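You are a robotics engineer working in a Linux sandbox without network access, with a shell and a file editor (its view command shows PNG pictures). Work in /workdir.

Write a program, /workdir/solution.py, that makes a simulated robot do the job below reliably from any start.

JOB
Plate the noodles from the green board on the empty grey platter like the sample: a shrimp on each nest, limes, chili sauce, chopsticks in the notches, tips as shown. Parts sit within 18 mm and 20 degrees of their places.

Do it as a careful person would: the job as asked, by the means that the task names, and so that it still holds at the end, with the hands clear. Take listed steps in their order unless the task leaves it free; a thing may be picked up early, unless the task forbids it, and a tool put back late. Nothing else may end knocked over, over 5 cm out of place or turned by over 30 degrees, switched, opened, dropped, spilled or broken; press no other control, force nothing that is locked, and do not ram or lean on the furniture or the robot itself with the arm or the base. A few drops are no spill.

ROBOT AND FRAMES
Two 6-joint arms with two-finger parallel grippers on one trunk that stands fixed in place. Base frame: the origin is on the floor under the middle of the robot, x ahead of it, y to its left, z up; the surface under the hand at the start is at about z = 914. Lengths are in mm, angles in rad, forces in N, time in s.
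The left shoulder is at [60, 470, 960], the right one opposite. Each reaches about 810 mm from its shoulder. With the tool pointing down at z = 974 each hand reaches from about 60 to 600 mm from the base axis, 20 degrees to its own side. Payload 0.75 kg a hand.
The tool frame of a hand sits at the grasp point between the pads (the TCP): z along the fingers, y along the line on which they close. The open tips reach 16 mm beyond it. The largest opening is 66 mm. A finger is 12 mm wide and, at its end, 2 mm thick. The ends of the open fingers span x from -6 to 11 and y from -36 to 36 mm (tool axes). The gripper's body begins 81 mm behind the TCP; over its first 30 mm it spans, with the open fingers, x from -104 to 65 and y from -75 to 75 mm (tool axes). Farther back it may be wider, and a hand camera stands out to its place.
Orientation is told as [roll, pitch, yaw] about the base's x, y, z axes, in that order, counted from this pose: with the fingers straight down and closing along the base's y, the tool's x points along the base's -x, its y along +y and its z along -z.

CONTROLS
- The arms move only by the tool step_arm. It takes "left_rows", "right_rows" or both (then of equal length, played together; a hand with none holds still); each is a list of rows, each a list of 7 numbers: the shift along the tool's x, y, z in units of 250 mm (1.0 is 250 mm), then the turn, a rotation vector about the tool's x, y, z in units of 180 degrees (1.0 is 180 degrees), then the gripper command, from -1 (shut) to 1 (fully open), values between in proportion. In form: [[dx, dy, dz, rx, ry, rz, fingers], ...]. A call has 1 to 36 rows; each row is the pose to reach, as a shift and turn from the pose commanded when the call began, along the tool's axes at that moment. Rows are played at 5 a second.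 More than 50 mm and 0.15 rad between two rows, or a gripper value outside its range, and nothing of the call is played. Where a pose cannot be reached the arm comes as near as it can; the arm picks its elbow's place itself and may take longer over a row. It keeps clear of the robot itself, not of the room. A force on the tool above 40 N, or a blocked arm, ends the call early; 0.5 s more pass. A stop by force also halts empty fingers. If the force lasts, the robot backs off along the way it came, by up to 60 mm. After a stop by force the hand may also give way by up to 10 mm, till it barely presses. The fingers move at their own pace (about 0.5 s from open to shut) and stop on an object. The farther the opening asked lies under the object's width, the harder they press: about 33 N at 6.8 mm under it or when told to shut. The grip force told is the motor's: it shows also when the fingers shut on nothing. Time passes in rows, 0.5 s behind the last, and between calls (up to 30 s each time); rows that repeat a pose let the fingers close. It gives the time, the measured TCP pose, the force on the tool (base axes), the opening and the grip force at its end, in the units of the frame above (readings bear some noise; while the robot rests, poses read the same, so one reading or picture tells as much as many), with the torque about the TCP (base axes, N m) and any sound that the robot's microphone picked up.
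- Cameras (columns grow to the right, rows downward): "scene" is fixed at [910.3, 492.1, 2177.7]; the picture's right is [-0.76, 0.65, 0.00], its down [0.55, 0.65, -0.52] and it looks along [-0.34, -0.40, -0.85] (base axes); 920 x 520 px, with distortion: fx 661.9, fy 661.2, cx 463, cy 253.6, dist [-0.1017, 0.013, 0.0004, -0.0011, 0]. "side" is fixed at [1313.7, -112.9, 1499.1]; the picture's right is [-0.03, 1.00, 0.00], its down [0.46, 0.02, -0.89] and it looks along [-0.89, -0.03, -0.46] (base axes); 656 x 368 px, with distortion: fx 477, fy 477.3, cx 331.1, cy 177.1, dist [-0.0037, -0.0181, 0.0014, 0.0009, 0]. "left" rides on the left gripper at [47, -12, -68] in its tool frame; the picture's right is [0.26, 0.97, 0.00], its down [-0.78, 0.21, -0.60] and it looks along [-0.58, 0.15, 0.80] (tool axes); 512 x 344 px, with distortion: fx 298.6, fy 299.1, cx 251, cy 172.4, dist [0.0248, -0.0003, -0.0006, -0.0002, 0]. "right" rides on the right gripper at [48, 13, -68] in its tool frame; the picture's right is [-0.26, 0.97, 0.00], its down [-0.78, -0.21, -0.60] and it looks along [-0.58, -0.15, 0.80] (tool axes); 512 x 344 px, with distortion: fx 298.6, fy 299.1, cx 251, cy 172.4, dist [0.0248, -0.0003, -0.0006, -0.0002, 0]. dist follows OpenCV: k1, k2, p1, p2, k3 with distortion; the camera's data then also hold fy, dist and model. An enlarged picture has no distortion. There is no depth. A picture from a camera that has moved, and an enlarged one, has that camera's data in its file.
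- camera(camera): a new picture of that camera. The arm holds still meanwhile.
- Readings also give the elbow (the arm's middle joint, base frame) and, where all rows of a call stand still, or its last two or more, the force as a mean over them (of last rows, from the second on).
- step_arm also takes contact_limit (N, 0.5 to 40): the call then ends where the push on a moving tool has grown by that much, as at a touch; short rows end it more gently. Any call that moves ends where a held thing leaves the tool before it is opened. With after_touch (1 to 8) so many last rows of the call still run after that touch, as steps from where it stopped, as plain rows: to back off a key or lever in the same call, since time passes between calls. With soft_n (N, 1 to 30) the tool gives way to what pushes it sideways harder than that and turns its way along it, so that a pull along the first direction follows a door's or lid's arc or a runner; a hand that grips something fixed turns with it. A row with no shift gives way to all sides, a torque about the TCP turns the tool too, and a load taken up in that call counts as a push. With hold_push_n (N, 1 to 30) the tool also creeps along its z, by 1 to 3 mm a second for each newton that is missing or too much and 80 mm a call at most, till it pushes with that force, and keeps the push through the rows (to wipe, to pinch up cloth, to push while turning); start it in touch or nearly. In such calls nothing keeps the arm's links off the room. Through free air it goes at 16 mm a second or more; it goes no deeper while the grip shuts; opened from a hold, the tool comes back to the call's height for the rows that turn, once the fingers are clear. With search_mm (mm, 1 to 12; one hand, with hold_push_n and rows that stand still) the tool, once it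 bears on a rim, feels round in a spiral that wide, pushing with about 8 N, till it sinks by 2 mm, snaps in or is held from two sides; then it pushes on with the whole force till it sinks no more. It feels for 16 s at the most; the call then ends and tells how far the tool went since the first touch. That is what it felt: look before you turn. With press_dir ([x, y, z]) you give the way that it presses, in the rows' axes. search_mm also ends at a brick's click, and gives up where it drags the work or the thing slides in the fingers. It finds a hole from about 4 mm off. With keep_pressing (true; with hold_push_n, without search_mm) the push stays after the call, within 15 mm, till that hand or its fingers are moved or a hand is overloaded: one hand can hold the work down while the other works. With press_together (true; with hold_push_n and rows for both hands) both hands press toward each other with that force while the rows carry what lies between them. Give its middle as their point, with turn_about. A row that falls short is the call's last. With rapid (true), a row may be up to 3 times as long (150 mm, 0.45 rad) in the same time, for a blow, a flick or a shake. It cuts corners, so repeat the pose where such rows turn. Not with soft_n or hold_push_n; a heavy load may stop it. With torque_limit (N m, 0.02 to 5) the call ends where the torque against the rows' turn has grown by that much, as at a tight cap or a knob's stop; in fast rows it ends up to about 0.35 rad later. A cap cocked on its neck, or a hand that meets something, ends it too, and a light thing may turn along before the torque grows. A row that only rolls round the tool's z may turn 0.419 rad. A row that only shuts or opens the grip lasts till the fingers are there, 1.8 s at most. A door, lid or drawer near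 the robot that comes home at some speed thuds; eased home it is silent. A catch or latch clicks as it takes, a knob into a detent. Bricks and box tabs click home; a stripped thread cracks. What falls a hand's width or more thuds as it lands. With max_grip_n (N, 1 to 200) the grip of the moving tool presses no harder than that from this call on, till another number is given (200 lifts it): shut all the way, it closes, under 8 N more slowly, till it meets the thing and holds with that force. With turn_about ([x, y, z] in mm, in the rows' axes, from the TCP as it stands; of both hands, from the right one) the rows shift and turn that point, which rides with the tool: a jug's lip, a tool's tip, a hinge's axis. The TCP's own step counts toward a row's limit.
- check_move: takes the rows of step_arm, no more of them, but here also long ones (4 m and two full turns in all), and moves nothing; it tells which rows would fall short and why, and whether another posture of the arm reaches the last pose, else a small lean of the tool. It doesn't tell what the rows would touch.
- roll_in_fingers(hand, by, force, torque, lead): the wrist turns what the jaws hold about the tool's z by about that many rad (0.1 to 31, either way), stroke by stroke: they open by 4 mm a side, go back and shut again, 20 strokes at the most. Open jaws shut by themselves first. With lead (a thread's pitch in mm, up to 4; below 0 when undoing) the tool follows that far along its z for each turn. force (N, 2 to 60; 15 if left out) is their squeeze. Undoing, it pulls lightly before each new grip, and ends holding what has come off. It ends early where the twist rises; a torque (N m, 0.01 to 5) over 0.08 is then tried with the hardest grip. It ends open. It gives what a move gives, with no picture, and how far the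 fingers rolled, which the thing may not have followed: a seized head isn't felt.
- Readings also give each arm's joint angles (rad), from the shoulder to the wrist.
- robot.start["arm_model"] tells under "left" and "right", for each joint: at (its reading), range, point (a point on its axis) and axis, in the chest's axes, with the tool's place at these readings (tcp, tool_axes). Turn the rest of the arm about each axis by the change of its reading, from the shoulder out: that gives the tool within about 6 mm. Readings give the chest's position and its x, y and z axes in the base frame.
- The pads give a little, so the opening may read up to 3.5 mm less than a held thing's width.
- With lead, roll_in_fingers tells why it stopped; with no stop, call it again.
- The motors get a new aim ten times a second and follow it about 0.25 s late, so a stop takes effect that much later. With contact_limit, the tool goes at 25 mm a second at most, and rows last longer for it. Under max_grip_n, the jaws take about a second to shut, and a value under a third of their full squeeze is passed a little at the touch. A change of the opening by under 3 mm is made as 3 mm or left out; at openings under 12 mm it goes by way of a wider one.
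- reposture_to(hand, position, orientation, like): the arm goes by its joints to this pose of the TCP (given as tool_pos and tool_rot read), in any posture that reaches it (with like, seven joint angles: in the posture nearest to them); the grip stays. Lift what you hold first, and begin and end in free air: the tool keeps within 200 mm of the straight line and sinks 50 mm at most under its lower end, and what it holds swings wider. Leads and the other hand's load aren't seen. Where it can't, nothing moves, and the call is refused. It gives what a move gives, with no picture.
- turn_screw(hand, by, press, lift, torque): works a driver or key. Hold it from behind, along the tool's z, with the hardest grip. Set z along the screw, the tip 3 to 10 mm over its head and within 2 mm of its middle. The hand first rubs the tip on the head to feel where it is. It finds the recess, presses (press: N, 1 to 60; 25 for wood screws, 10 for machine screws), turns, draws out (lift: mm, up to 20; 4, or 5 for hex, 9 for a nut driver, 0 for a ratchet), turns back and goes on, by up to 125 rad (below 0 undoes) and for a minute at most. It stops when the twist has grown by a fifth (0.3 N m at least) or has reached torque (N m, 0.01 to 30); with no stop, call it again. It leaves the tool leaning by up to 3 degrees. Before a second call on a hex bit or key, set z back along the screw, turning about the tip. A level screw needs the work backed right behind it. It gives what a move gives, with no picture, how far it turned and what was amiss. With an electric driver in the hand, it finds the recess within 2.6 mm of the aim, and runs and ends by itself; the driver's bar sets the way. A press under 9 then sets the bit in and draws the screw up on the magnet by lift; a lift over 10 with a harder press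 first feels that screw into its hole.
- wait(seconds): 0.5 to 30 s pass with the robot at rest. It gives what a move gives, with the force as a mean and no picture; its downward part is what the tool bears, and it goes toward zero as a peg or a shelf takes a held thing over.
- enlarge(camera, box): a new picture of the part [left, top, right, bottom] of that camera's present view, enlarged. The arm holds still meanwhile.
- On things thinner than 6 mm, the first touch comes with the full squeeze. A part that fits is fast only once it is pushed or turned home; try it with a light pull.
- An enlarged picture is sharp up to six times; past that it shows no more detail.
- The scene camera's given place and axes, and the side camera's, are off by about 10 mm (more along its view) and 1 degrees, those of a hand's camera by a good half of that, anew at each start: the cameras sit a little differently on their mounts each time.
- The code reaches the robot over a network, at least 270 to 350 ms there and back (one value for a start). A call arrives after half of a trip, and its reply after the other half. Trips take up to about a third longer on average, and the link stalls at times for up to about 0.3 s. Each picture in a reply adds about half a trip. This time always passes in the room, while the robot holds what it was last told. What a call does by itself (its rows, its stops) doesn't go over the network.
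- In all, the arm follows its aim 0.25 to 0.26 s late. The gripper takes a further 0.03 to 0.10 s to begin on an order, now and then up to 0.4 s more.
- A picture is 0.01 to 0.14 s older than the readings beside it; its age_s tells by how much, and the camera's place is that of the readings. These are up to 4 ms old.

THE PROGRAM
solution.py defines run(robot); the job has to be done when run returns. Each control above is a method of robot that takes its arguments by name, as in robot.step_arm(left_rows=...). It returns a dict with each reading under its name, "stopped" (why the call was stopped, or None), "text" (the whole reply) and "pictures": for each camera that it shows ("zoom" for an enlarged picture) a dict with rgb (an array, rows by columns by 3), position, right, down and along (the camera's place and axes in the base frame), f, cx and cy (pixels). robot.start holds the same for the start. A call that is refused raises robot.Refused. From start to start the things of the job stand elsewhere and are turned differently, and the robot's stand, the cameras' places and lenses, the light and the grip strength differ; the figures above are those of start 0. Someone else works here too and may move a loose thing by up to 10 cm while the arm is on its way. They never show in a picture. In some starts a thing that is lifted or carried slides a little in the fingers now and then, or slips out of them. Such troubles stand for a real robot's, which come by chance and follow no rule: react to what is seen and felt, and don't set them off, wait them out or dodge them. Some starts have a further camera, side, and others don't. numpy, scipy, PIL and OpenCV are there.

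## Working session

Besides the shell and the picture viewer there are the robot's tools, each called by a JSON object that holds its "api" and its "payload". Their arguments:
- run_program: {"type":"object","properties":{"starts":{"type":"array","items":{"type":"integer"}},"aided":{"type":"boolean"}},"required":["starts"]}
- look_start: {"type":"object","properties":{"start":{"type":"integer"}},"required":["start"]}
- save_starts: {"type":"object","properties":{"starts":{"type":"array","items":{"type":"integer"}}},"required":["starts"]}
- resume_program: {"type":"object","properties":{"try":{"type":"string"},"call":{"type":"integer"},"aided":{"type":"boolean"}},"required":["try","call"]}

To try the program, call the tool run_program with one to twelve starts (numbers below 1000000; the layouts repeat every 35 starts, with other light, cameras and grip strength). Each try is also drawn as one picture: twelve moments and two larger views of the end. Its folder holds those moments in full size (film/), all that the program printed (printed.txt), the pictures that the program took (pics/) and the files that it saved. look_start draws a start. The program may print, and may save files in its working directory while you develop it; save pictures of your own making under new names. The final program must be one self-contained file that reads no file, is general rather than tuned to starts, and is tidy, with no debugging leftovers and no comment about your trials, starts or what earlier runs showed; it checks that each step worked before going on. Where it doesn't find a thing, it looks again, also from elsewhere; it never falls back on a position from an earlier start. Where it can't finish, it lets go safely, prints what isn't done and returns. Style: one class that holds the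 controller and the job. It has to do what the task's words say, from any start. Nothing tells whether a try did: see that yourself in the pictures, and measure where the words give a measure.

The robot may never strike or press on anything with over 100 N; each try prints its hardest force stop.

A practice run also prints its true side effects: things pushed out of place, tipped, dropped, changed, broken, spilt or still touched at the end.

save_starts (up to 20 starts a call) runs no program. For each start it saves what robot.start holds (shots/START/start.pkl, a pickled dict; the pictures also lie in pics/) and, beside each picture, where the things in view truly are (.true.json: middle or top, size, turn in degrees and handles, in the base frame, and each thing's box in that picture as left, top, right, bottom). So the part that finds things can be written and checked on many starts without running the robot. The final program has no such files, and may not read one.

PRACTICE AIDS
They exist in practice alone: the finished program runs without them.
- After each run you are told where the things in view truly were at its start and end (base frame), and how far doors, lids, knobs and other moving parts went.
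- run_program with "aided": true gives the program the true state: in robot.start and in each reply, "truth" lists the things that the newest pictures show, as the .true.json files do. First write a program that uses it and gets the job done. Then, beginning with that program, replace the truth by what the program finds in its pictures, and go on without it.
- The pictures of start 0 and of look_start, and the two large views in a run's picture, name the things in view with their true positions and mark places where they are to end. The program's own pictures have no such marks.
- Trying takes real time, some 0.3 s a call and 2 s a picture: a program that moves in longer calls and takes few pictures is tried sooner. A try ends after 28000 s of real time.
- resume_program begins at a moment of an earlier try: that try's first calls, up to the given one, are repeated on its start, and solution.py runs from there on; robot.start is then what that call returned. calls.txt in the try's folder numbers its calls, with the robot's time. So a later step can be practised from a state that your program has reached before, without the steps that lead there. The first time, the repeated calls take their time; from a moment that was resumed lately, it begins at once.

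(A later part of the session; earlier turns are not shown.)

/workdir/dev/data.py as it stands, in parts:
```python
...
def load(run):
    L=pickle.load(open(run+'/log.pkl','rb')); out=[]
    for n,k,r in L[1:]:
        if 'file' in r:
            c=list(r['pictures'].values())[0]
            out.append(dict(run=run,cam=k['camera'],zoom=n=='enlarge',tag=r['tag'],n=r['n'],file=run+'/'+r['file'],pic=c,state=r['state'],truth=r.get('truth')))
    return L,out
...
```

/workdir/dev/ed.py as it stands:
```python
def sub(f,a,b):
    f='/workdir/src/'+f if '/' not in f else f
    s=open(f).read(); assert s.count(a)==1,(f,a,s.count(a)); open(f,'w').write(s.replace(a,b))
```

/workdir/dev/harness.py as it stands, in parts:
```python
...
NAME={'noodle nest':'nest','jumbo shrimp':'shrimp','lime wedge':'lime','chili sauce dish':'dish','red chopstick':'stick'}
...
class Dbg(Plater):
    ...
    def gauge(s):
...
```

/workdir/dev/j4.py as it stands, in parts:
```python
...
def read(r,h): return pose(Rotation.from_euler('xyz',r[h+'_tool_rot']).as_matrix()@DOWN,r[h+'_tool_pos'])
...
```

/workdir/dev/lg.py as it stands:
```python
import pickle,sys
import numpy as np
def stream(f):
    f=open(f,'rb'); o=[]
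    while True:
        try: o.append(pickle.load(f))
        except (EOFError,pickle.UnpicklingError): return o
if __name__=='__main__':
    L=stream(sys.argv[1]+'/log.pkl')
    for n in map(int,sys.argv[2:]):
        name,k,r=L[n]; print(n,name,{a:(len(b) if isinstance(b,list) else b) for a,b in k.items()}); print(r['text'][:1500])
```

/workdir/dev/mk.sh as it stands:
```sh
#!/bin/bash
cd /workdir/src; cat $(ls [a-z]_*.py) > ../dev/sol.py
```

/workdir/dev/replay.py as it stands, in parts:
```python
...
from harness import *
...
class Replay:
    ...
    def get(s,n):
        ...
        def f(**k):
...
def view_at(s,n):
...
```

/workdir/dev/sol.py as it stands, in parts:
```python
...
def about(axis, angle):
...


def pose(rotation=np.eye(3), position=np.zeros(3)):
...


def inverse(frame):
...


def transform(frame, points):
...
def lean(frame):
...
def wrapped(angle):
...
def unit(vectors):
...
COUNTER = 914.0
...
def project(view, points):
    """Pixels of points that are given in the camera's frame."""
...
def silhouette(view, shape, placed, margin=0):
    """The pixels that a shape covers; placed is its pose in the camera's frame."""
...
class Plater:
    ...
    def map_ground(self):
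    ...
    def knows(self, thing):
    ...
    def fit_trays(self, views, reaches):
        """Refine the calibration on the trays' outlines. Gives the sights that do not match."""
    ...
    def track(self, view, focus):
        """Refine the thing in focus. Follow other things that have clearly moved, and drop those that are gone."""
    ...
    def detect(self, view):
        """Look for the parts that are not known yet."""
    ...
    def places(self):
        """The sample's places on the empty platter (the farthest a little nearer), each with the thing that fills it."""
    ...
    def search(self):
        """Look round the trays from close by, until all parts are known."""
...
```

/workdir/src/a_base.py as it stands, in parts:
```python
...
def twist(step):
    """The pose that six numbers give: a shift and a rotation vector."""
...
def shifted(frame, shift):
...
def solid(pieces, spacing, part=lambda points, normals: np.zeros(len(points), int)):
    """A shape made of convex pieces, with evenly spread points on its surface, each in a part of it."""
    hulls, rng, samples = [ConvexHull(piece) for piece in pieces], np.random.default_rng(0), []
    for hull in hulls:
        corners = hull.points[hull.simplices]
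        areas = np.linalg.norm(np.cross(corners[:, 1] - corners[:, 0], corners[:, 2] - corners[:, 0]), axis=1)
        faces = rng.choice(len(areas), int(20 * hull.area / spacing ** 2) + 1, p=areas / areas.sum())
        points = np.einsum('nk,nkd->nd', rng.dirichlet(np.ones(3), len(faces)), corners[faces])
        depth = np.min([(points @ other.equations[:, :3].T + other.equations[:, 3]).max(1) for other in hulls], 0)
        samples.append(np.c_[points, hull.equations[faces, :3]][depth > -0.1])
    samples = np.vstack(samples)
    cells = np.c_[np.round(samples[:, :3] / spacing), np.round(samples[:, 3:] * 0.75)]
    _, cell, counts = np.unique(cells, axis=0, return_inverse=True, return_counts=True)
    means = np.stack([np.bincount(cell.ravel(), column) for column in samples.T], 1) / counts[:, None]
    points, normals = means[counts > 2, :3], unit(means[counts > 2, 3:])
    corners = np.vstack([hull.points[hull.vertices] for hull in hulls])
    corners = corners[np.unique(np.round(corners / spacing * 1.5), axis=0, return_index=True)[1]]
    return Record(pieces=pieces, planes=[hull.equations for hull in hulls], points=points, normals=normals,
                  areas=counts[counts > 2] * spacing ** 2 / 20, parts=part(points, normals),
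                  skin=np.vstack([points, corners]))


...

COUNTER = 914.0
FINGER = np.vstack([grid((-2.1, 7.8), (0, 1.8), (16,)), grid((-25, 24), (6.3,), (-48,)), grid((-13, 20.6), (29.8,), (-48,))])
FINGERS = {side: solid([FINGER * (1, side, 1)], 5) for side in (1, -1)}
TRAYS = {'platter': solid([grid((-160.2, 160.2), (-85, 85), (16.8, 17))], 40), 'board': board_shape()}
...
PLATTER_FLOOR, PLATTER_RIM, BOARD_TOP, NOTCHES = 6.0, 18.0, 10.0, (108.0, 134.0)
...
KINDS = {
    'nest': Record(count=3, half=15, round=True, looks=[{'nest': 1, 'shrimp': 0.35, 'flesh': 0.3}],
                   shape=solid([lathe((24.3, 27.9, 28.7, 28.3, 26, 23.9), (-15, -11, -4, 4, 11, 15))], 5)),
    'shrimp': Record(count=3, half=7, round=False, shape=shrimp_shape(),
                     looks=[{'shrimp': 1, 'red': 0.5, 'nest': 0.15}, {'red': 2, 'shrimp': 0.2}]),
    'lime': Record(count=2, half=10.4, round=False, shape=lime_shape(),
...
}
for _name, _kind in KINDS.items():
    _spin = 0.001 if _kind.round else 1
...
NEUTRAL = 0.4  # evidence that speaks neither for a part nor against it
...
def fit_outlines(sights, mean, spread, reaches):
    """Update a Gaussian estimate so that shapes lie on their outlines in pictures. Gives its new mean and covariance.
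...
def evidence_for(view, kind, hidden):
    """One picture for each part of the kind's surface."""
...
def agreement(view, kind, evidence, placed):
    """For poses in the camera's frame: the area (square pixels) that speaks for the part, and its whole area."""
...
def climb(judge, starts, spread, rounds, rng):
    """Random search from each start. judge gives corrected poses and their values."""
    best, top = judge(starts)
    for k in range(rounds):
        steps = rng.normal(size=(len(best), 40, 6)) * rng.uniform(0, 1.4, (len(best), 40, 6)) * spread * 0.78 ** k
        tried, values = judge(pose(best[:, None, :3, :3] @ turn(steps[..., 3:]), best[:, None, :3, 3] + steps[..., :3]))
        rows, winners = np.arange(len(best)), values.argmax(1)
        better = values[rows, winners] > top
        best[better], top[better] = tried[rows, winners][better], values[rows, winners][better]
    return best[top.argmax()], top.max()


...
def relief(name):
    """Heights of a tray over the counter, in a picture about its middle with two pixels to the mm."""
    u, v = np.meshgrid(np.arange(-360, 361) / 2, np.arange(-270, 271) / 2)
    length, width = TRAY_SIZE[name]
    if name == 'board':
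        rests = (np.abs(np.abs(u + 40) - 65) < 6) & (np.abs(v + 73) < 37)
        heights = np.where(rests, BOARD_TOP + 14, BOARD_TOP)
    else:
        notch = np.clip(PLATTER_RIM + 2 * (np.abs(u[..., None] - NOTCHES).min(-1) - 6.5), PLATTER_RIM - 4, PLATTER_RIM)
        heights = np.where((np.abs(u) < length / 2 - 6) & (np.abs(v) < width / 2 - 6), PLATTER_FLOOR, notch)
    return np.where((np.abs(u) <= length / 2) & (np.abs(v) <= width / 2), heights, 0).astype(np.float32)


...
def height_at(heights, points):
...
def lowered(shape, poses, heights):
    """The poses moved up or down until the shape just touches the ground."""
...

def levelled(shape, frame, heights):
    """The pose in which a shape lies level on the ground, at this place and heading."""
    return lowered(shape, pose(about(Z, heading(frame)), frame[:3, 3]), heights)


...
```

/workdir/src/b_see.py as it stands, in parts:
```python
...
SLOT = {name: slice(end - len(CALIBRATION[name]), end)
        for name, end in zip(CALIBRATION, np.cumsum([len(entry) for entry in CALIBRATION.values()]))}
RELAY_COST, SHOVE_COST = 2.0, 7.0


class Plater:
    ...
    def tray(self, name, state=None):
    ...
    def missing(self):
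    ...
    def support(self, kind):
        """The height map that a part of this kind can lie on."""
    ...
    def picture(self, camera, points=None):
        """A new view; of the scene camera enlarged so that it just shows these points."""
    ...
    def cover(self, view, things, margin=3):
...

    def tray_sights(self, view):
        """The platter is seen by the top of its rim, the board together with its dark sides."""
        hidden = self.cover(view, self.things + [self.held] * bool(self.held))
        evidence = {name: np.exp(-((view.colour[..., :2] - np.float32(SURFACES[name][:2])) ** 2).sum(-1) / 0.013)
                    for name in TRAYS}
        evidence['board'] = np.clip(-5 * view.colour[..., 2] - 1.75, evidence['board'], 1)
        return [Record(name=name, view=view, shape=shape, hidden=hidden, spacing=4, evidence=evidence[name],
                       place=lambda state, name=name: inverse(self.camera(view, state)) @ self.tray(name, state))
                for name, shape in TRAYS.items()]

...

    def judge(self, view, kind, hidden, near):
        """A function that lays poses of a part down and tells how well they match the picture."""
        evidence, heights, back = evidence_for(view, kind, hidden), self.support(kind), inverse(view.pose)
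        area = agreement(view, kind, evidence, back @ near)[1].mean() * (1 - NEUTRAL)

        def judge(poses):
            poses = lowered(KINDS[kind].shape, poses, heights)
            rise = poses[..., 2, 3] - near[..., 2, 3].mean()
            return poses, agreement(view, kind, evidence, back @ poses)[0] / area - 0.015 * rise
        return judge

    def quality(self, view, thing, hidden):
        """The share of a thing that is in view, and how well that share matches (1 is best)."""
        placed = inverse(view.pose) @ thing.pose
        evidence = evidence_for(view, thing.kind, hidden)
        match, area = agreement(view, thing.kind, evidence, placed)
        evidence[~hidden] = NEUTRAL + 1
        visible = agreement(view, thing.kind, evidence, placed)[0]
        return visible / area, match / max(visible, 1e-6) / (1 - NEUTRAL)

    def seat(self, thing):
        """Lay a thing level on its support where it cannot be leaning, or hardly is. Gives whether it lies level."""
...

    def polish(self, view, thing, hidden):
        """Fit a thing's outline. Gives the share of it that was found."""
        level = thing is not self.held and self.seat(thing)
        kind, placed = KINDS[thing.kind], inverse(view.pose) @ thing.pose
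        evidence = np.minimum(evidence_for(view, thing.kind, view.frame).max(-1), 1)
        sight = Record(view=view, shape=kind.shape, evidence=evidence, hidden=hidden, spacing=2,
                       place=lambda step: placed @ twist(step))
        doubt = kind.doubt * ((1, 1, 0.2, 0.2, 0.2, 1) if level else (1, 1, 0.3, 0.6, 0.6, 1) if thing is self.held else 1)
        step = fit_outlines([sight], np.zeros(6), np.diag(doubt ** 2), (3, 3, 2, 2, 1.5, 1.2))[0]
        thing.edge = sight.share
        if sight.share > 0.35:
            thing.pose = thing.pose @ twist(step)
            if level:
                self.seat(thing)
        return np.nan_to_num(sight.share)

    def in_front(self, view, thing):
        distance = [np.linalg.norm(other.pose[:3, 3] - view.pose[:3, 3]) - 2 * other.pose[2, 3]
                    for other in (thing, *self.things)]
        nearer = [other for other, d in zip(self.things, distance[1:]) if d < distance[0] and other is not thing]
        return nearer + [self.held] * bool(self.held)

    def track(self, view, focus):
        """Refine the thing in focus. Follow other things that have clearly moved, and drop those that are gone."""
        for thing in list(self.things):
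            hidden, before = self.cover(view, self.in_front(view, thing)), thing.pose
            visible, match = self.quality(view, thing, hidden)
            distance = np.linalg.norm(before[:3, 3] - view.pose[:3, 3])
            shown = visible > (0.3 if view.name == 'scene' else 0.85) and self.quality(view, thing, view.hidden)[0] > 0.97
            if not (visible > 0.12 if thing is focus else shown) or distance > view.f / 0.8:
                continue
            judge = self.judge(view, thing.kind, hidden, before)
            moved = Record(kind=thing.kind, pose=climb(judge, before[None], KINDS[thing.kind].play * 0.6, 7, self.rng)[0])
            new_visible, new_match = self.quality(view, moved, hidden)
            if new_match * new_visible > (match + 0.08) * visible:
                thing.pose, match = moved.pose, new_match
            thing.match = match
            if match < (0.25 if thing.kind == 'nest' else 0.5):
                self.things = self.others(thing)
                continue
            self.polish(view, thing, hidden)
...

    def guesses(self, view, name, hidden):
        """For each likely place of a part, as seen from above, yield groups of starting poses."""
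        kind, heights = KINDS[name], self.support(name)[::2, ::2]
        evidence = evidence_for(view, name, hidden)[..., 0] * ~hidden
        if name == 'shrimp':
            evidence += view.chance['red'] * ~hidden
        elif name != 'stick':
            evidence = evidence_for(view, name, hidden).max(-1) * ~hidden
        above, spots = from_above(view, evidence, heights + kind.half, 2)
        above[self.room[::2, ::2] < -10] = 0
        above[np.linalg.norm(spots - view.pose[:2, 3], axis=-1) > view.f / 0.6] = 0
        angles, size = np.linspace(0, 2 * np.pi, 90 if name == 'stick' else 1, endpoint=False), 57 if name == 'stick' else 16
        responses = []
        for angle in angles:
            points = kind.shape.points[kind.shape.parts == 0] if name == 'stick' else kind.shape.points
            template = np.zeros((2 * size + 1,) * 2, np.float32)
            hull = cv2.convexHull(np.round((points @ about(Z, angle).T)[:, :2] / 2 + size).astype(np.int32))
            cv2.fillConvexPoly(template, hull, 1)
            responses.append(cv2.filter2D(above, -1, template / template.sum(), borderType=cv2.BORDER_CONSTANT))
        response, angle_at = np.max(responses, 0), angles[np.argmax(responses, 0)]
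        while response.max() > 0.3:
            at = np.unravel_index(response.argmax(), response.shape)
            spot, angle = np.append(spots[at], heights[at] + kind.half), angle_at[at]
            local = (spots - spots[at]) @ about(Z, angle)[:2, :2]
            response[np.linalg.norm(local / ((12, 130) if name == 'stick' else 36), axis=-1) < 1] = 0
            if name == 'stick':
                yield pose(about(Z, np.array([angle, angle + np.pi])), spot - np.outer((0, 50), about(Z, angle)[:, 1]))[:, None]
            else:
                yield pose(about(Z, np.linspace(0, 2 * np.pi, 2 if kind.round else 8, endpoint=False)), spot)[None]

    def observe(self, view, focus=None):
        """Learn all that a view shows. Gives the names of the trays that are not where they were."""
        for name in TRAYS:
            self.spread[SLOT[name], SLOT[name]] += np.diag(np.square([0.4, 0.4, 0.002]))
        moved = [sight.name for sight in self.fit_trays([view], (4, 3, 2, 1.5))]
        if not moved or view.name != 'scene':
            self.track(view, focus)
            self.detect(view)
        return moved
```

```bash
cd /workdir/runs; grep -h -B4 -A5 "fingers 0 -> 5[0-9.]* \(10.1\|12.2\)" 023_start211/dbg.txt 023_start219/dbg.txt | cut -c1-130 | sed -n 1,44p; grep -h "fingers 0 -> 53" 023_start211/dbg.txt | head -14 | awk '{printf "%s/%s ",$6,$7}'
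```

```text
[65 183s]    move l 8 to [538.4 341.4 982. ] err [-1.   1.4  1.1] 0.3 up 1.7 w 63.6 0.1   
[66 185s]    move l 6 to [538.4 341.4 946. ] err [4.1 0.  4.4] 0.5 up 2.1 w 63.6 0.1   
[67 187s]    move l 6 to [538.4 341.4 946. ] err [ 3.8 -0.1  4. ] 0.4 up -0.3 w 63.6 0.1   
[68 188s]    move l 6 to [538.4 341.4 946. ] err [1.4 0.4 1.7] 0.1 up 0.7 w 63.6 0.1   
[69 190s]    fingers 0 -> 51.5 10.1 
[70 192s]    move l 3 to [539.2 341.3 956.4] err [-0.2  0.2 -0.1] 0.3 up -2.5 w 52.3 6.3   
[71 193s]    fingers 0 -> 52.3 6.3 
[72 199s]    move l 24 to [331.9  -3.3 951.4] err [-2.7 -1.7  1.2] 0.4 up 1.1 w 52.3 6.2   
[73 199s]   held nest shift(tool) [0.3 0.8 1.7] turn [-4.3  2.5 -0.3] m0.71 e0.71 err [-0.1 -0.9 -1.3] yaw 0 tilt 5/0
[73 199s]   see left p10 b10 
--
        upd nest [417.9  32.4 929. ] by 1.5/0 m0.87 e0.91 err [0.1 0.8 0. ] yaw 0 tilt 0/0
[64 173s]   grip w57.0 tilt 24 at [417.7  31.4 936.4]
[65 175s]    move r 8 to [416.2  16.8 969.3] err [ 0.9 -2.2 -3.5] 0.5 up -0.4 w 66.0 0.0   
[66 177s]    move r 6 to [417.7  31.4 936.4] err [ 0.  -0.  -0.7] 0.4 up -1.3 w 66.0 0.0   
[67 179s]    fingers 0 -> 52.5 12.2 
[68 181s]    move r 3 to [418.8  33.2 945.5] err [-0.7 -1.1 -4. ] 0.4 up -3.6 w 52.8 4.8   
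[69 182s]    fingers 0 -> 52.8 4.7 
[70 186s]    move r 24 to [ 580.  -135.   956.5] err [ 0.4 -1.9 -0.4] 0.2 up 1.8 w 52.8 4.8   
[71 186s]   held nest shift(tool) [-0.9 -0.5  1. ] turn [ 0.8 -1.1 -0.4] m0.89 e0.89 err [ 1.6 -0.1 -1.7] yaw 0 tilt 1/0
[71 186s]   see right  
--
[349 820s]    move l 8 to [503.6 150.6 977.3] err [1.7 0.7 0.9] 0.2 up 0.7 w 64.0 0.1   
[350 822s]    move l 6 to [503.6 150.6 943.3] err [-0.3 -0.8  2.4] 0.3 up 1.7 w 64.0 0.1   
[351 823s]    move l 6 to [503.6 150.6 943.3] err [ 0.3 -0.1  1.2] 0.4 up 2.3 w 64.0 0.1   
[352 824s]    move l 3 to [503.6 150.6 940.3] err [1.  0.7 0.7] 0.1 up 3.9 w 64.0 0.1   
[353 827s]    fingers 0 -> 50.2 10.1 
[354 828s]    move l 3 to [505.2 152.3 949.9] err [ 0.8 -1.   1. ] 0.2 up -1.8 w 49.8 9.8   
[355 829s]    fingers 0 -> 49.8 9.7 
[357 843s]    move l 24 to [377.1  31.2 945.9] err [ 0.4 -1.   0.3] 0.4 up -0.4 w 49.8 9.7   
[358 843s]   held lime shift(tool) [ 1.5 -0.9  0.4] turn [-5.6 -1.9 -2.6] m0.90 e0.87 err [ 1.  -0.9 -0.7] yaw 3 tilt 6/0
[358 843s]   see left b10 
53.8/3.0 53.8/3.3 53.8/3.1 53.4/5.6 53.4/5.6 53.8/4.2 53.8/3.6 
```

```bash
cd /workdir/dev; cat > bm.py <<'E'
# perception benchmark on logged runs: python bm.py <mode> <kind> <run prefix> ; mode: lean | all
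from replay import *
import re,glob,os
from multiprocessing import Pool
def truth_of(s,kind): return [x for x in s.robot.truth or [] if NAME.get(x['name'])==kind]
def err(s,t,x):
    G=s.gauge(); p=transform(G,t.pose[None,:3,3])[0]; P=G@t.pose; flip=x['tilt']>=75 and t.kind=='lime'
    if flip or (t.kind=='lime' and lean(P)>1.3):
        F=pose(position=-np.array([0,12.3,10.4]))@pose(about(np.array([0,np.cos(np.pi/6),.5]),np.pi))@pose(position=np.array([0,12.3,10.4]))
        P=min((P,P@F),key=lambda P:abs(np.degrees(lean(P))-x['tilt']))
    dy=0 if KINDS[t.kind].round else np.degrees(wrapped(np.arctan2(P[1,0],P[0,0])-np.radians(x['yaw'])))
    dt=np.degrees(lean(P))-x['tilt']
    if t.kind=='stick' and x['tilt']>45: dt=0; dy=np.nan
    return np.array([*(P[:3,3]-x['centre']),dy,dt])
def job(a):
    d,mode,kind=a; f=os.path.basename(d); T=open(d+'/dbg.txt').read(); out=[]; R=Replay(f); seen=set()
    for b in re.split(r'\n(?=\[\d+ \d+s\] MOVE )',T)[1:]:
        h=b.split('\n')[0].split(); n=int(h[0][1:]); D=pickle.load(open(f'{d}/st{n:03d}.pkl','rb')); D.pop('n'); D.pop('truth')
        def fresh():
            R.truth=None; s=Dbg(R); s.__dict__.update(pickle.loads(pickle.dumps(D))); s.map_ground(); return s
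        hand=re.search(r'\[(\d+) \d+s\]   see (left|right)',b); views=[n-1,n]+([int(hand[1])] if hand and h[3]==kind else [])
        for k in views:
            if R.L[k][0] not in('camera','enlarge'): continue
            X=[x for x in R.L[k][2].get('truth') or [] if NAME.get(x['name'])==kind]; cam=R.L[k][1]['camera']
            X=[x for x in X if (mode=='all' or 5<x['tilt']<110) and (cam,tuple(x['centre'])) not in seen]
            if not X: continue
            s=fresh(); v=view_at(s,k)
            if s.fit_trays([v],(4,3,2,1.5)) and cam=='scene': continue
            t0=time.time()
            if cam=='scene':
                X=[x for x in X if (lambda p:(p>40).all() and (p<np.array(v.hidden.shape[::-1])-40).all())(project(v,transform(inverse(v.pose)@inverse(s.gauge()),np.array([x['centre']],float)))[0])]
                if not X: continue
                s.things=[t for t in s.things if t.kind!=kind]; s.missing=lambda s=s:[kind]*(sum(t.kind==kind for t in s.things)<KINDS[kind].count); s.detect(v); C=[t for t in s.things if t.kind==kind]
            else:
                p=np.array(re.search(r'\[ *([-\d.]+) +([-\d.]+) +([-\d.]+) *\] lean',b).groups(),float); t=min((t for t in s.things if t.kind==kind),key=lambda t:np.linalg.norm(t.pose[:3,3]-p))
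                X=[x for x in X if np.linalg.norm(err(s,t,x)[:3])<20]
                s.track(v,t); C=[t]*s.knows(t)
            for x in X:
                seen.add((cam,tuple(x['centre']))); t=min(C,key=lambda t:np.linalg.norm(err(s,t,x)[:3]),default=None); e=err(s,t,x) if t else np.full(5,99.)
                out.append((f[-3:],k,cam[0],x['tilt'],e,getattr(t,'match',0),getattr(t,'edge',0),time.time()-t0))
    return out
if __name__=='__main__':
    mode,kind=sys.argv[1:3]; ds=sorted(sum([glob.glob(f'/workdir/runs/{a}*') for a in sys.argv[3:]],[]))
    O=sum(Pool(2).map(job,[(d,mode,kind) for d in ds],1),[])
    bad=lambda o: np.linalg.norm(o[4][:3])>3.5 or abs(o[4][3])>8 or abs(o[4][4])>7
    for o in O:
        if bad(o) or len(O)<12: print(*o[:5],f'm{o[5]:.2f} e{o[6]:.2f}')
    for c in('s','lr'):
        Q=[o for o in O if o[2] in c]; E=np.array([o[4] for o in Q])
        if Q: print(c,len(Q),'bad',sum(map(bad,Q)),'median',np.nanmedian(abs(E),0),'p90',np.nanpercentile(abs(E),90,axis=0),f'{np.mean([o[7] for o in Q]):.2f}s')
E
export OMP_NUM_THREADS=1 OPENBLAS_NUM_THREADS=1; time python bm.py lean lime 023
```

```text
211 41 s 17 [ -7.2   1.8  -6.6   2.6 -17. ] m0.82 e0.86
211 310 l 17 [-1.5 -0.1 -2.7 -9.2  1.7] m0.83 e0.73
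215 40 s 14 [ -7.9   3.7  -6.6   3.4 -14. ] m0.73 e0.77
236 39 s 36 [ -3.    1.9  -4.6   5.  -36. ] m0.76 e0.26
236 261 l 36 [  2.2   1.2  -2.9   2.3 -18.2] m0.76 e0.80
236 518 s 43 [-13.6  -4.2  -0.5   4.8  -0.2] m0.84 e0.98
236 534 s 39 [-12.3  -3.3  -0.7   5.   -1.6] m0.83 e0.98
236 537 l 39 [ -0.3  -0.4  -3.4  11.8 -22. ] m0.69 e0.67
s 13 bad 5 median [1.3 1.6 0.7 2.6 1.8] p90 [11.4  3.6  6.2  4.9 16.4] 0.47s
lr 14 bad 3 median [0.8 0.3 1.3 0.7 1.1] p90 [ 1.6  1.5  2.9  7.1 13.9] 0.11s
real	0m18.600s
user	0m30.055s
sys	0m1.718s
```

```bash
cd /workdir; rm -rf src_v2; cp -r src src_v2; cd dev; cat > e.py <<'E'
from ed import sub
import re
sub('a_base.py','''    """Random search from each start. judge gives corrected poses and their values."""''','''    """Random search from each start; gives the results, best first. judge gives corrected poses and their values."""''')
sub('a_base.py',"    return best[top.argmax()], top.max()\n","    return best[np.argsort(-top)]\n")
sub('a_base.py','''def levelled(shape''','''def wobble(shape, poses, heights):
    """How far a shape that touches the ground would sink by tipping over a little."""
    points = transform(poses, shape.skin)
    gaps, arms = points[..., 2] - height_at(heights, points), 0.15 * (points - poses[..., None, :3, 3])
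    sinks = [(gaps - arms @ way).min(-1) for way in about(Z, np.arange(8) * np.pi / 4) @ X]
    return np.maximum(np.max(sinks, 0), 0)


def levelled(shape''')
sub('a_base.py','''for _name, _kind in KINDS.items():''','''LIME_MIDDLE = pose(position=np.array([0, 12.3, 10.4]))
LIME_FLIP = inverse(LIME_MIDDLE) @ pose(about(about(X, np.pi / 6) @ Y, np.pi)) @ LIME_MIDDLE  # onto its other cut face
for _name, _kind in KINDS.items():''')
s=open('/workdir/src/b_see.py').read()
a=s.index("    def judge(self, view, kind, hidden, near):"); b=s.index("    def quality(")
s=s[:a]+s[b:]
a=s.index("    def polish(self"); b=s.index("    def guesses(")
s=s[:a]+'''    def polish(self, view, thing, hidden):
        """Fit a thing's outline, and rate how well the thing then explains the picture."""
        level = thing is not self.held and self.seat(thing)
        kind, placed = KINDS[thing.kind], inverse(view.pose) @ thing.pose
        evidence = np.minimum(evidence_for(view, thing.kind, view.frame).max(-1), 1)
        sight = Record(view=view, shape=kind.shape, evidence=evidence, hidden=hidden, spacing=2,
                       place=lambda step: placed @ twist(step))
        doubt = kind.doubt * ((1, 1, 0.2, 0.2, 0.2, 1) if level else (1, 1, 0.3, 0.6, 0.6, 1) if thing is self.held else 1)
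        step = fit_outlines([sight], np.zeros(6), np.diag(doubt ** 2), (3, 3, 2, 2, 1.5, 1.2))[0]
        if sight.share > 0.35:
            thing.pose = thing.pose @ twist(step)
            if level:
                self.seat(thing)
        thing.edge, (thing.visible, thing.match) = np.nan_to_num(sight.share), self.quality(view, thing, hidden)
        thing.score = thing.visible * (thing.match + thing.edge - 0.9)
        return thing

    def locate(self, view, kind, starts, hidden):
        """The part that explains the picture best, of those that lie stable near these poses."""
        shape, evidence, heights, back = KINDS[kind].shape, evidence_for(view, kind, hidden), self.support(kind), inverse(view.pose)
        area, fits = agreement(view, kind, evidence, back @ starts)[1].mean() * (1 - NEUTRAL), []

        def judge(poses):
            poses = lowered(shape, poses, heights)
            return poses, agreement(view, kind, evidence, back @ poses)[0] / area - WOB * wobble(shape, poses, heights)
        for found in climb(judge, starts, KINDS[kind].play, 11, self.rng)[:4]:
            if kind == 'lime':
                found = min(found, found @ LIME_FLIP, key=lean)
            if kind == 'stick':
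                slid = found @ pose(position=np.outer(np.arange(-30, 31), Y))
                drift = np.linalg.norm(slid[:, None, :3, 3] - starts[:, :3, 3], axis=-1).min(1)
                found = slid[(agreement(view, kind, evidence, back @ slid)[0] / area - 0.002 * drift).argmax()]
            fits.append(self.polish(view, Record(kind=kind, pose=found), hidden))
            fits[-1].score -= WOB2 * wobble(shape, lowered(shape, fits[-1].pose, heights), heights)
        return max(fits, key=lambda fit: fit.score + 0.005 * fit.pose[2, 3] * (kind == 'stick'))

    def in_front(self, view, thing):
        distance = [np.linalg.norm(other.pose[:3, 3] - view.pose[:3, 3]) - 2 * other.pose[2, 3]
                    for other in (thing, *self.things)]
        nearer = [other for other, d in zip(self.things, distance[1:]) if d < distance[0] and other is not thing]
        return nearer + [self.held] * bool(self.held)

    def track(self, view, thing, focus):
        """Drop a thing that is gone, and follow one that has clearly moved or is in focus."""
        hidden, before = self.cover(view, self.in_front(view, thing)), thing.pose
        visible, distance = self.quality(view, thing, hidden)[0], np.linalg.norm(before[:3, 3] - view.pose[:3, 3])
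        if visible < (0.12 if focus else 0.3) or not focus and self.quality(view, thing, view.frame)[0] < 0.97:
            return
        best = self.polish(view, Record(kind=thing.kind, pose=before), hidden)
        if best.edge < 0.8 or best.match < 0.85 or lean(best.pose) > 0.05 or thing.kind == 'stick':
            starts = shifted(before, self.rng.normal(0, 4, (4, 3)) * (1, 1, 0)) if thing.kind == 'lime' else before[None]
            found = self.locate(view, thing.kind, starts, hidden)
            best = found if found.score > best.score + 0.03 else best
        old, new = project(view, transform(inverse(view.pose) @ np.array([before, best.pose]), KINDS[thing.kind].shape.skin))
        thing.match, thing.edge = best.match, best.edge
        if best.match < (0.25 if thing.kind == 'nest' else 0.5):
            self.things = self.others(thing)
        elif focus or np.linalg.norm(new - old, axis=1).max() * distance / view.f > 3.5:
            thing.pose = best.pose

    def detect(self, view):
        """Look for the parts that are not known yet."""
        for name in self.missing():
            guesses = None
            for attempt in range(KINDS[name].count + 2):
                others = [thing for thing in self.things if not (name == 'shrimp' and thing.kind == 'nest')]
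                hidden = self.cover(view, others + [self.held] * bool(self.held), 1)
                guesses = guesses or self.guesses(view, name, hidden)
                starts = next(guesses, None) if name in self.missing() else None
                if starts is not None:
                    thing = self.locate(view, name, starts, hidden)
                    if thing.visible > 0.5 and thing.match > 0.7 and thing.edge > 0.25 and self.quality(view, thing, view.hidden)[0] > 0.9:
                        self.things.append(thing)

'''+s[b:]
s=s.replace("yield groups of starting poses","yield starting poses")
s=s.replace("""                yield pose(about(Z, np.array([angle, angle + np.pi])), spot - np.outer((0, 50), about(Z, angle)[:, 1]))[:, None]
""","""                sight = (view.pose[:3, 3] - spot) / (view.pose[2, 3] - spot[2])
                yield np.array([pose(about(Z, angle + back * np.pi), spot - 50 * back * about(Z, angle)[:, 1] + rise * sight)
                                for back, rise in product((0, 1), (0, 14))])
""")
s=s.replace("endpoint=False)), spot)[None]","endpoint=False)), spot)")
a=s.index("    def observe(")
s=s[:a]+'''    def misplaced_trays(self, view):
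        """Refine the calibration on a view. Gives the names of the trays that it does not show in their places."""
        for name in TRAYS:
            self.spread[SLOT[name], SLOT[name]] += np.diag(np.square([0.4, 0.4, 0.002]))
        return [sight.name for sight in self.fit_trays([view], (4, 3, 2, 1.5))]
'''
s=s.replace("RELAY_COST, SHOVE_COST = 2.0, 7.0","RELAY_COST, SHOVE_COST = 2.0, 7.0\nimport os; WOB=float(os.environ.get('WOB',.1)); WOB2=float(os.environ.get('WOB2',.05))")
open('/workdir/src/b_see.py','w').write(s)
E
python e.py; ./mk.sh; sed -i 's/s.track(v,t);/s.track(v,t,True);/' bm.py; export OMP_NUM_THREADS=1 OPENBLAS_NUM_THREADS=1;  python bm.py lean lime 023
```

```text
211 310 l 17 [-2.2  1.   1.6  1.2 11.6] m0.87 e0.85
221 38 s 16 [ 1.8  2.9  1.2 -1.   3.8] m0.93 e0.98
236 518 s 43 [-15.2  -7.2   4.5 -67.9  -5.6] m0.71 e0.40
236 534 s 39 [-11.4  -3.7   0.2   5.1  -1.5] m0.85 e0.98
s 13 bad 3 median [0.9 0.6 1.1 3.6 2. ] p90 [9.5 3.6 1.8 5.  5.2] 0.82s
lr 14 bad 1 median [0.5 0.5 1.2 0.8 1.1] p90 [1.4 1.5 2.1 1.9 4.9] 0.19s
```

```bash
cd /workdir/dev; cat > e.py <<'E'
from ed import sub
sub('b_see.py','''    def tray_sights(self, view):''','''    def screen(self, view, frame):
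        """The pixels in which a tray may hide the foot of a thing that lies behind it, at this pose."""
        middle, hidden = frame[:3, 3], np.zeros_like(view.hidden)
        levels = height_at(self.ground, middle + np.outer((0, 10, 20, 25), unit((view.pose[:3, 3] - middle) * (1, 1, 0))))
        for name, shape in TRAYS.items() if levels[0] == COUNTER < levels.max() else ():
            hidden |= silhouette(view, shape, inverse(view.pose) @ self.tray(name)) & (view.chance[name] > 0.3)
        return hidden

    def tray_sights(self, view):''')
sub('b_see.py',"hidden, before = self.cover(view, self.in_front(view, thing)), thing.pose","hidden, before = self.cover(view, self.in_front(view, thing)) | self.screen(view, thing.pose), thing.pose")
sub('b_see.py',"thing = self.locate(view, name, starts, hidden)","thing = self.locate(view, name, starts, hidden | self.screen(view, starts[0]))")
E
python e.py; ./mk.sh; export OMP_NUM_THREADS=1 OPENBLAS_NUM_THREADS=1;  python bm.py lean lime 023; WOB=.2 WOB2=.1 python bm.py lean lime 023;  WOB=.05 WOB2=.1 python bm.py lean lime 023
```

```text
211 310 l 17 [-2.2  1.   1.6  1.2 11.6] m0.87 e0.85
214 40 s 39 [ 3.3  1.6  3.   2.6 -5. ] m0.83 e0.98
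236 39 s 36 [ -8.3   2.8  -4.6   6.7 -36. ] m0.70 e0.42
236 518 s 43 [-18.8  -2.1  -5.6   7.7 -43. ] m0.78 e0.30
236 534 s 39 [-10.8  -4.    0.5   5.   -4.1] m0.84 e0.98
s 13 bad 4 median [1.5 1.6 1.1 2.6 3.8] p90 [10.3  2.8  4.3  6.4 29.8] 0.77s
lr 14 bad 1 median [0.5 0.9 1.3 0.8 0.9] p90 [1.2 1.6 1.8 2.  2.2] 0.19s
211 41 s 17 [ -6.7   2.   -6.6   2.7 -17. ] m0.83 e0.88
211 310 l 17 [-2.6  1.3  1.8  0.4 13.9] m0.86 e0.85
213 389 s 22 [2.6 5.1 3.5 0.2 2.2] m0.88 e0.98
214 40 s 39 [ 3.3  1.6  3.   2.6 -5. ] m0.83 e0.98
219 39 s 20 [-2.5 -0.9  1.3 -7.  -7.8] m0.78 e0.88
236 518 s 43 [-3.9 -8.9  8.8  4.7  2.6] m0.86 e0.98
236 534 s 39 [-4.8 -6.7  6.3  6.3 -9.6] m0.83 e0.97
s 13 bad 6 median [2.3 1.6 1.5 2.7 2.6] p90 [4.6 6.4 6.5 6.1 9.3] 0.77s
lr 14 bad 1 median [0.5 1.  1.3 0.5 0.8] p90 [1.2 1.5 1.9 1.9 2.2] 0.19s
213 40 s 32 [ 2.3  4.7  3.5  3.4 -1.3] m0.81 e0.94
214 40 s 39 [ 2.7  1.3  2.1  1.7 -0.7] m0.83 e0.98
219 39 s 20 [ -3.7  -2.2   3.4 -14.6 -20. ] m0.85 e0.87
236 518 s 43 [-11.   -5.    1.9   7.4  -7.7] m0.82 e0.97
236 534 s 39 [-10.5  -4.5   0.7   3.7  -4.9] m0.80 e0.95
236 537 l 39 [ -3.8  -1.6  -2.3  -5.2 -18.6] m0.67 e0.81
s 13 bad 5 median [1.5 1.6 1.1 2.1 1.4] p90 [9.1 4.6 3.1 6.8 7.1] 0.75s
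lr 14 bad 1 median [0.5 1.  1.3 0.7 0.9] p90 [1.2 1.6 2.  4.3 2.3] 0.18s
```

```bash
cd /workdir/dev; cat > e.py <<'E'
from ed import sub
sub('a_base.py',"        heights = np.where(rests, BOARD_TOP + 14, BOARD_TOP)\n","""        rounding = np.clip(np.maximum(np.abs(u) - length / 2, np.abs(v) - width / 2) + RND, 0, RND)
        heights = np.where(rests, BOARD_TOP + 14, BOARD_TOP - RND + np.sqrt(RND ** 2 - rounding ** 2))
""")
sub('a_base.py',"COUNTER = 914.0\n","COUNTER = 914.0\nimport os; RND=float(os.environ.get('RND',0))\n")
sub('b_see.py',"np.random.default_rng(0)","np.random.default_rng(0)")
E
python e.py; ./mk.sh; sed -i "s/s.map_ground(); return s/s.map_ground(); s.rng=np.random.default_rng(int(os.environ.get('SEED',0))); return s/" bm.py
python - <<'E'
s=open('/workdir/dev/bm.py').read()
s=s.replace("            t0=time.time()\n","            t0=time.time(); s.tt={x['name']:np.array(x['centre'],float) for x in R.start['truth']+R.truth}\n            if f[-3:]=='236' and k>512: continue\n")
s=s.replace("if bad(o) or len(O)<12:","if bad(o) and not os.environ.get('Q'):")
open('/workdir/dev/bm.py','w').write(s)
E
export OMP_NUM_THREADS=1 OPENBLAS_NUM_THREADS=1; for r in 0 3.5; do for sd in 0 1 2; do echo RND $r; RND=$r SEED=$sd python bm.py lean lime 023; done; done
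```

```text
RND 0
211 310 l 17 [-1.9  0.7  1.5  3.   9.8] m0.87 e0.85
213 389 s 22 [2.5 4.9 3.5 1.  1.2] m0.89 e0.98
215 40 s 14 [-4.5  0.1 -2.4 -5.8 -1.3] m0.83 e0.95
s 11 bad 2 median [1.  1.  1.2 2.6 1.8] p90 [2.5 2.5 2.4 4.4 4.5] 1.00s
lr 12 bad 1 median [0.6 0.9 1.3 0.6 0.9] p90 [1.3 1.3 1.5 2.8 5.5] 0.24s
RND 0
211 41 s 17 [ 2.6 -0.5  2.7 -5.9 -0.5] m0.90 e1.00
211 310 l 17 [ -3.2   0.7  -2.5 -10.8   6.5] m0.92 e0.78
213 389 s 22 [ 1.7  2.9  1.9  1.2 -0.2] m0.89 e0.98
214 40 s 39 [-0.   0.  -0.1  5.  -8.5] m0.83 e0.96
215 40 s 14 [-6.2  0.2 -3.2 -7.3 -1.1] m0.85 e0.95
s 11 bad 4 median [0.7 0.5 0.9 1.9 1.1] p90 [2.6 2.2 2.7 5.9 3.4] 0.91s
lr 12 bad 1 median [0.6 1.  1.3 0.7 1. ] p90 [1.3 1.6 2.4 2.2 6.1] 0.22s
RND 0
213 389 s 22 [2.  3.8 2.6 0.9 0.6] m0.89 e0.98
221 38 s 16 [ 1.7  3.   1.1 -0.8  5.2] m0.94 e0.98
236 261 l 36 [  4.8   1.5  -3.3  -1.  -27.1] m0.85 e0.89
s 11 bad 2 median [1.1 0.6 1.1 2.1 2.1] p90 [1.7 3.  1.7 4.  5.2] 0.86s
lr 12 bad 1 median [0.6 1.  1.3 0.7 0.9] p90 [1.3 1.6 1.9 2.2 4.6] 0.20s
RND 3.5
213 40 s 32 [ -5.2  -7.7  -4.6   8.5 -32. ] m0.73 e0.33
215 40 s 18 [ 2.8 -1.6 -1.8 -0.5 18.7] m0.78 e0.97
219 39 s 20 [ -4.5  -2.3   3.4 -16.  -20. ] m0.86 e0.85
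s 11 bad 3 median [0.8 0.8 0.8 2.3 2. ] p90 [ 4.5  2.3  3.4  8.5 20. ] 0.87s
lr 12 bad 0 median [0.5 0.8 1.3 0.5 0.9] p90 [1.1 1.6 1.8 2.3 2.4] 0.20s
RND 3.5
213 389 s 22 [1.6 3.  1.8 0.8 1.1] m0.89 e0.98
214 40 s 39 [  2.5   0.7   1.1  -0.1 -11.5] m0.76 e0.83
219 39 s 20 [-3.3 -0.9  0.8 -8.3 -8.3] m0.79 e0.88
221 38 s 16 [ 1.9  2.8  1.5 -1.6  2.6] m0.93 e0.98
s 11 bad 4 median [1.  0.7 0.9 2.1 2. ] p90 [2.5 2.8 1.5 4.9 8.3] 0.83s
lr 12 bad 0 median [0.5 0.9 1.3 1.  1. ] p90 [1.1 1.6 1.7 2.9 2.5] 0.20s
RND 3.5
214 293 l 39 [-0.4 -2.1 -2.4 -2.1 -7.3] m0.66 e0.75
219 39 s 20 [ -4.   -0.9   0.8 -10.1  -9.7] m0.81 e0.89
236 261 l 36 [ 1.8  1.7  0.1 -2.6 -7.4] m0.88 e0.97
s 11 bad 1 median [0.8 0.4 0.7 2.8 1.9] p90 [2.  1.8 1.1 4.4 6.6] 0.82s
lr 12 bad 2 median [0.6 1.  1.3 0.7 1.1] p90 [1.3 1.6 1.6 2.2 6.8] 0.20s
```

```bash
cd /workdir/dev; cat > e.py <<'E'
from ed import sub
sub('a_base.py',"""        rounding = np.clip(np.maximum(np.abs(u) - length / 2, np.abs(v) - width / 2) + RND, 0, RND)
        heights = np.where(rests, BOARD_TOP + 14, BOARD_TOP - RND + np.sqrt(RND ** 2 - rounding ** 2))
""","        heights = np.where(rests, BOARD_TOP + 14, BOARD_TOP)\n")
sub('a_base.py',"import os; RND=float(os.environ.get('RND',0))\n","")
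sub('b_see.py',"\nimport os; WOB=float(os.environ.get('WOB',.1)); WOB2=float(os.environ.get('WOB2',.05))","")
sub('b_see.py',"WOB *","0.1 *")
sub('b_see.py',"WOB2 *","0.05 *")
E
python e.py; ./mk.sh; export OMP_NUM_THREADS=1 OPENBLAS_NUM_THREADS=1; time (for k in stick lime; do echo $k; python bm.py all $k 023; done)
```

```text
stick
210 390 s 0 [5.  3.7 5.  0.1 0. ] m0.72 e0.54
210 409 s 0 [  19.4  -39.7   15.6 -179.3    2. ] m0.77 e0.58
211 385 s 0 [ 5.9 -0.   2.7 -1.7  1.8] m0.76 e0.41
211 403 s 0 [6.2 1.9 4.  0.5 0. ] m0.79 e0.54
211 421 s 0 [ 155.3 -222.4   14.    95.9    0. ] m0.78 e0.62
213 444 l 0 [ 0.3 -4.6 -0.  -0.7  0. ] m0.82 e0.94
213 464 s 0 [99. 99. 99. 99. 99.] m0.00 e0.00
213 481 s 0 [3.8 5.6 4.9 1.4 0. ] m0.73 e0.48
213 485 r 0 [-1.  -0.2  4.  -1.   0. ] m0.62 e0.56
213 499 s 0 [ 4.6  6.9  5.  -0.3  0. ] m0.85 e0.55
213 520 s 0 [136.9 -65.8  18.  -77.7   0. ] m0.81 e0.52
213 523 r 0 [-2.2  4.9  0.1 -0.3  0. ] m0.68 e0.44
213 537 s 0 [3.6 7.2 5.  0.7 0. ] m0.77 e0.50
213 540 r 0 [ 3.1  0.2  2.4 -1.3  3. ] m0.65 e0.61
213 556 s 0 [6.6 6.9 4.1 1.8 0. ] m0.73 e0.39
214 394 s 0 [99. 99. 99. 99. 99.] m0.00 e0.00
214 397 r 0 [99. 99. 99. 99. 99.] m0.00 e0.00
214 412 s 0 [4.4 3.5 5.  0.  0. ] m0.73 e0.52
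214 434 s 0 [4.5 3.2 4.2 0.2 0. ] m0.75 e0.54
214 454 s 0 [99. 99. 99. 99. 99.] m0.00 e0.00
215 41 s 0 [2.9 0.7 2.3 3.3 1.9] m0.88 e0.99
215 432 s 0 [ 4.5  0.3  4.9 -0.6  0. ] m0.73 e0.47
215 462 s 0 [ 286.6 -134.    17.9   32.5    0. ] m0.71 e0.47
219 39 s 0 [ 0.7 -3.3  1.8  1.8  1.4] m0.93 e1.00
219 327 s 0 [ 2.6 -4.3 -0.1  0.1  0. ] m0.91 e0.91
219 327 s 0 [ 3.4 -6.8  0.6 -1.1  1.3] m0.87 e0.66
219 344 s 0 [ 3.8 -8.1 -0.1 -0.2  0. ] m0.92 e0.88
219 344 s 0 [ 3.8 -7.6 -0.1 -0.3  0. ] m0.88 e0.70
219 423 s 0 [11.5 -9.3  9.1 -0.4  0.3] m0.79 e0.31
219 440 s 0 [ 4.8 -9.8  4.2 -0.7  0. ] m0.80 e0.69
219 460 s 0 [11.6 -8.5  8.8  0.2  0.1] m0.77 e0.38
221 354 s 0 [4.  6.7 5.  0.7 0. ] m0.81 e0.57
221 357 l 0 [-0.4  3.6 -0.1  0.5  0. ] m0.91 e0.91
223 429 s 0 [99. 99. 99. 99. 99.] m0.00 e0.00
223 471 r 0 [ 1.4 -4.8  0.1 -0.7  0. ] m0.75 e0.34
236 458 s 0 [ 5.3 -1.5  5.   0.1  0. ] m0.89 e0.80
236 476 s 0 [ 5.3 -2.5  5.   0.1  0. ] m0.89 e0.82
236 502 s 0 [ 5.  -1.3  5.  -0.3  0. ] m0.86 e0.76
236 502 s 0 [ 4.  -0.4  4.4  1.6  1.9] m0.90 e0.83
s 59 bad 32 median [2.9 1.5 1.8 0.6 0. ] p90 [99.  72.4 16.1 83.2  2. ] 1.85s
lr 36 bad 7 median [0.6 1.5 0.1 0.4 0. ] p90 [2.2 4.1 0.9 0.9 0. ] 0.08s
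lime
210 307 s 0 [11.9  5.4  5.   1.4 41.3] m0.83 e0.83
211 310 l 17 [-1.9  0.7  1.5  3.   9.8] m0.87 e0.85
213 389 s 22 [2.5 4.9 3.5 1.  1.2] m0.89 e0.98
214 309 s 120 [11.2  5.3  5.1  4.1 34. ] m0.80 e0.91
214 313 r 120 [99. 99. 99. 99. 99.] m0.00 e0.00
214 326 l 120 [-1.5  0.9 -0.1 -8.5 -3.6] m0.60 e0.65
214 335 s 120 [13.   6.4  5.2 -0.1 43.1] m0.90 e0.84
215 40 s 14 [-4.5  0.1 -2.4 -5.8 -1.3] m0.83 e0.95
215 311 s 0 [14.5  0.2  5.4 -1.2 32.5] m0.92 e0.83
215 348 s 0 [ 8.9 -3.1  5.1  1.9 31.3] m0.92 e0.89
215 371 s 0 [ 14.6   1.3   4.2 -14.3  33.3] m0.85 e0.92
216 289 s 0 [266.9  32.8  10.4  83.8   0. ] m0.90 e0.98
216 313 s 0 [263.8  33.9  10.4  82.9   0. ] m0.91 e0.98
216 336 s 0 [265.8  35.9  10.4  85.9   0. ] m0.91 e0.98
216 359 s 0 [263.8  34.9  10.4  85.9   0. ] m0.90 e0.98
216 380 s 0 [264.9  35.8  10.4  80.8   0. ] m0.91 e0.98
216 404 s 0 [260.9  34.9  10.4  84.9   0. ] m0.90 e0.98
216 470 s 0 [263.9  32.8  10.4  83.8   0. ] m0.90 e0.98
216 536 s 0 [264.9  34.8  10.4  84.8   0. ] m0.90 e0.98
219 277 s 0 [ 7.3 -4.5  6.7  8.  33. ] m0.85 e0.93
219 327 s 0 [ 1.4 -5.3  0.4  0.3  0. ] m0.97 e1.00
219 344 s 0 [ 3.4 -8.2  0.4  0.5  0. ] m0.96 e1.00
219 365 s 0 [ 13.1 -13.2   6.2  -0.1  44.9] m0.89 e0.92
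219 386 s 0 [ 1.8 -8.9  0.4 -0.   0. ] m0.87 e0.93
236 316 l 0 [99. 99. 99. 99. 99.] m0.00 e0.00
s 92 bad 21 median [0.7 0.8 0.4 1.5 0. ] p90 [14.3  8.9  6.1  7.8  4.3] 0.75s
lr 76 bad 4 median [0.6 0.4 0.4 0.4 0. ] p90 [1.1 1.4 1.3 2.5 1. ] 0.12s
real	3m2.912s
user	5m12.537s
sys	0m7.709s
```

```bash
cd /workdir/dev; export OMP_NUM_THREADS=1 OPENBLAS_NUM_THREADS=1; time (for k in shrimp nest dish; do echo $k; python bm.py all $k 023; done)
```

```text
shrimp
210 40 s 0 [ 6.9  1.2  3.  -3.   6.6] m1.01 e0.55
213 135 s 0 [1.4 3.7 0.6 3.3 0. ] m0.80 e0.63
213 175 s 0 [1.5 3.9 0.6 2.1 0. ] m0.87 e0.57
215 270 s 0 [  0.   -0.    0.6 -14.6   0. ] m0.81 e0.70
236 202 l 0 [ 2.2 -0.6  2.7  1.2  0. ] m0.60 e0.28
236 361 s 0 [ 3.  -1.   0.5  7.9  7.2] m0.95 e0.75
s 87 bad 5 median [1.1 0.9 0.6 1.3 0. ] p90 [2.3 2.4 0.6 4.4 0. ] 2.05s
lr 53 bad 1 median [0.7 0.7 0.6 0.9 0. ] p90 [1.7 2.2 0.6 3.  0. ] 0.09s
nest
210 79 s 0 [-17.7 226.2   4.    0.    0. ] m0.78 e1.00
210 99 s 0 [126.3 196.1   4.    0.    0. ] m0.78 e0.98
210 122 s 0 [ 68.6 -15.   -0.    0.    0. ] m0.72 e0.83
213 96 s 0 [75.6 24.3  0.   0.   0. ] m0.77 e0.70
221 41 l 0 [ 0.9  1.7 -1.4  0.   9.1] m0.88 e0.92
221 60 s 0 [3.4 4.  4.7 0.  7.7] m0.80 e0.80
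s 98 bad 5 median [0.4 0.7 0.  0.  0. ] p90 [1.1 1.5 0.1 0.  0. ] 0.47s
lr 53 bad 1 median [0.4 0.7 0.  0.  0. ] p90 [1.1 1.7 1.6 0.  0.8] 0.04s
dish
219 327 s 0 [ 1.3 -5.   0.   0.   0. ] m0.92 e1.00
219 344 s 0 [ 3.  -7.7  0.   0.   0. ] m0.92 e1.00
219 406 s 0 [  1.7 -10.1  -0.    0.    0. ] m0.92 e0.83
s 28 bad 3 median [0.5 0.6 0.  0.  0. ] p90 [1.2 2.7 0.4 0.  0.9] 0.25s
lr 11 bad 0 median [0.4 0.6 0.  0.  0. ] p90 [0.9 1.4 1.6 0.  0.9] 0.06s
real	3m11.179s
user	5m47.840s
sys	0m4.489s
```

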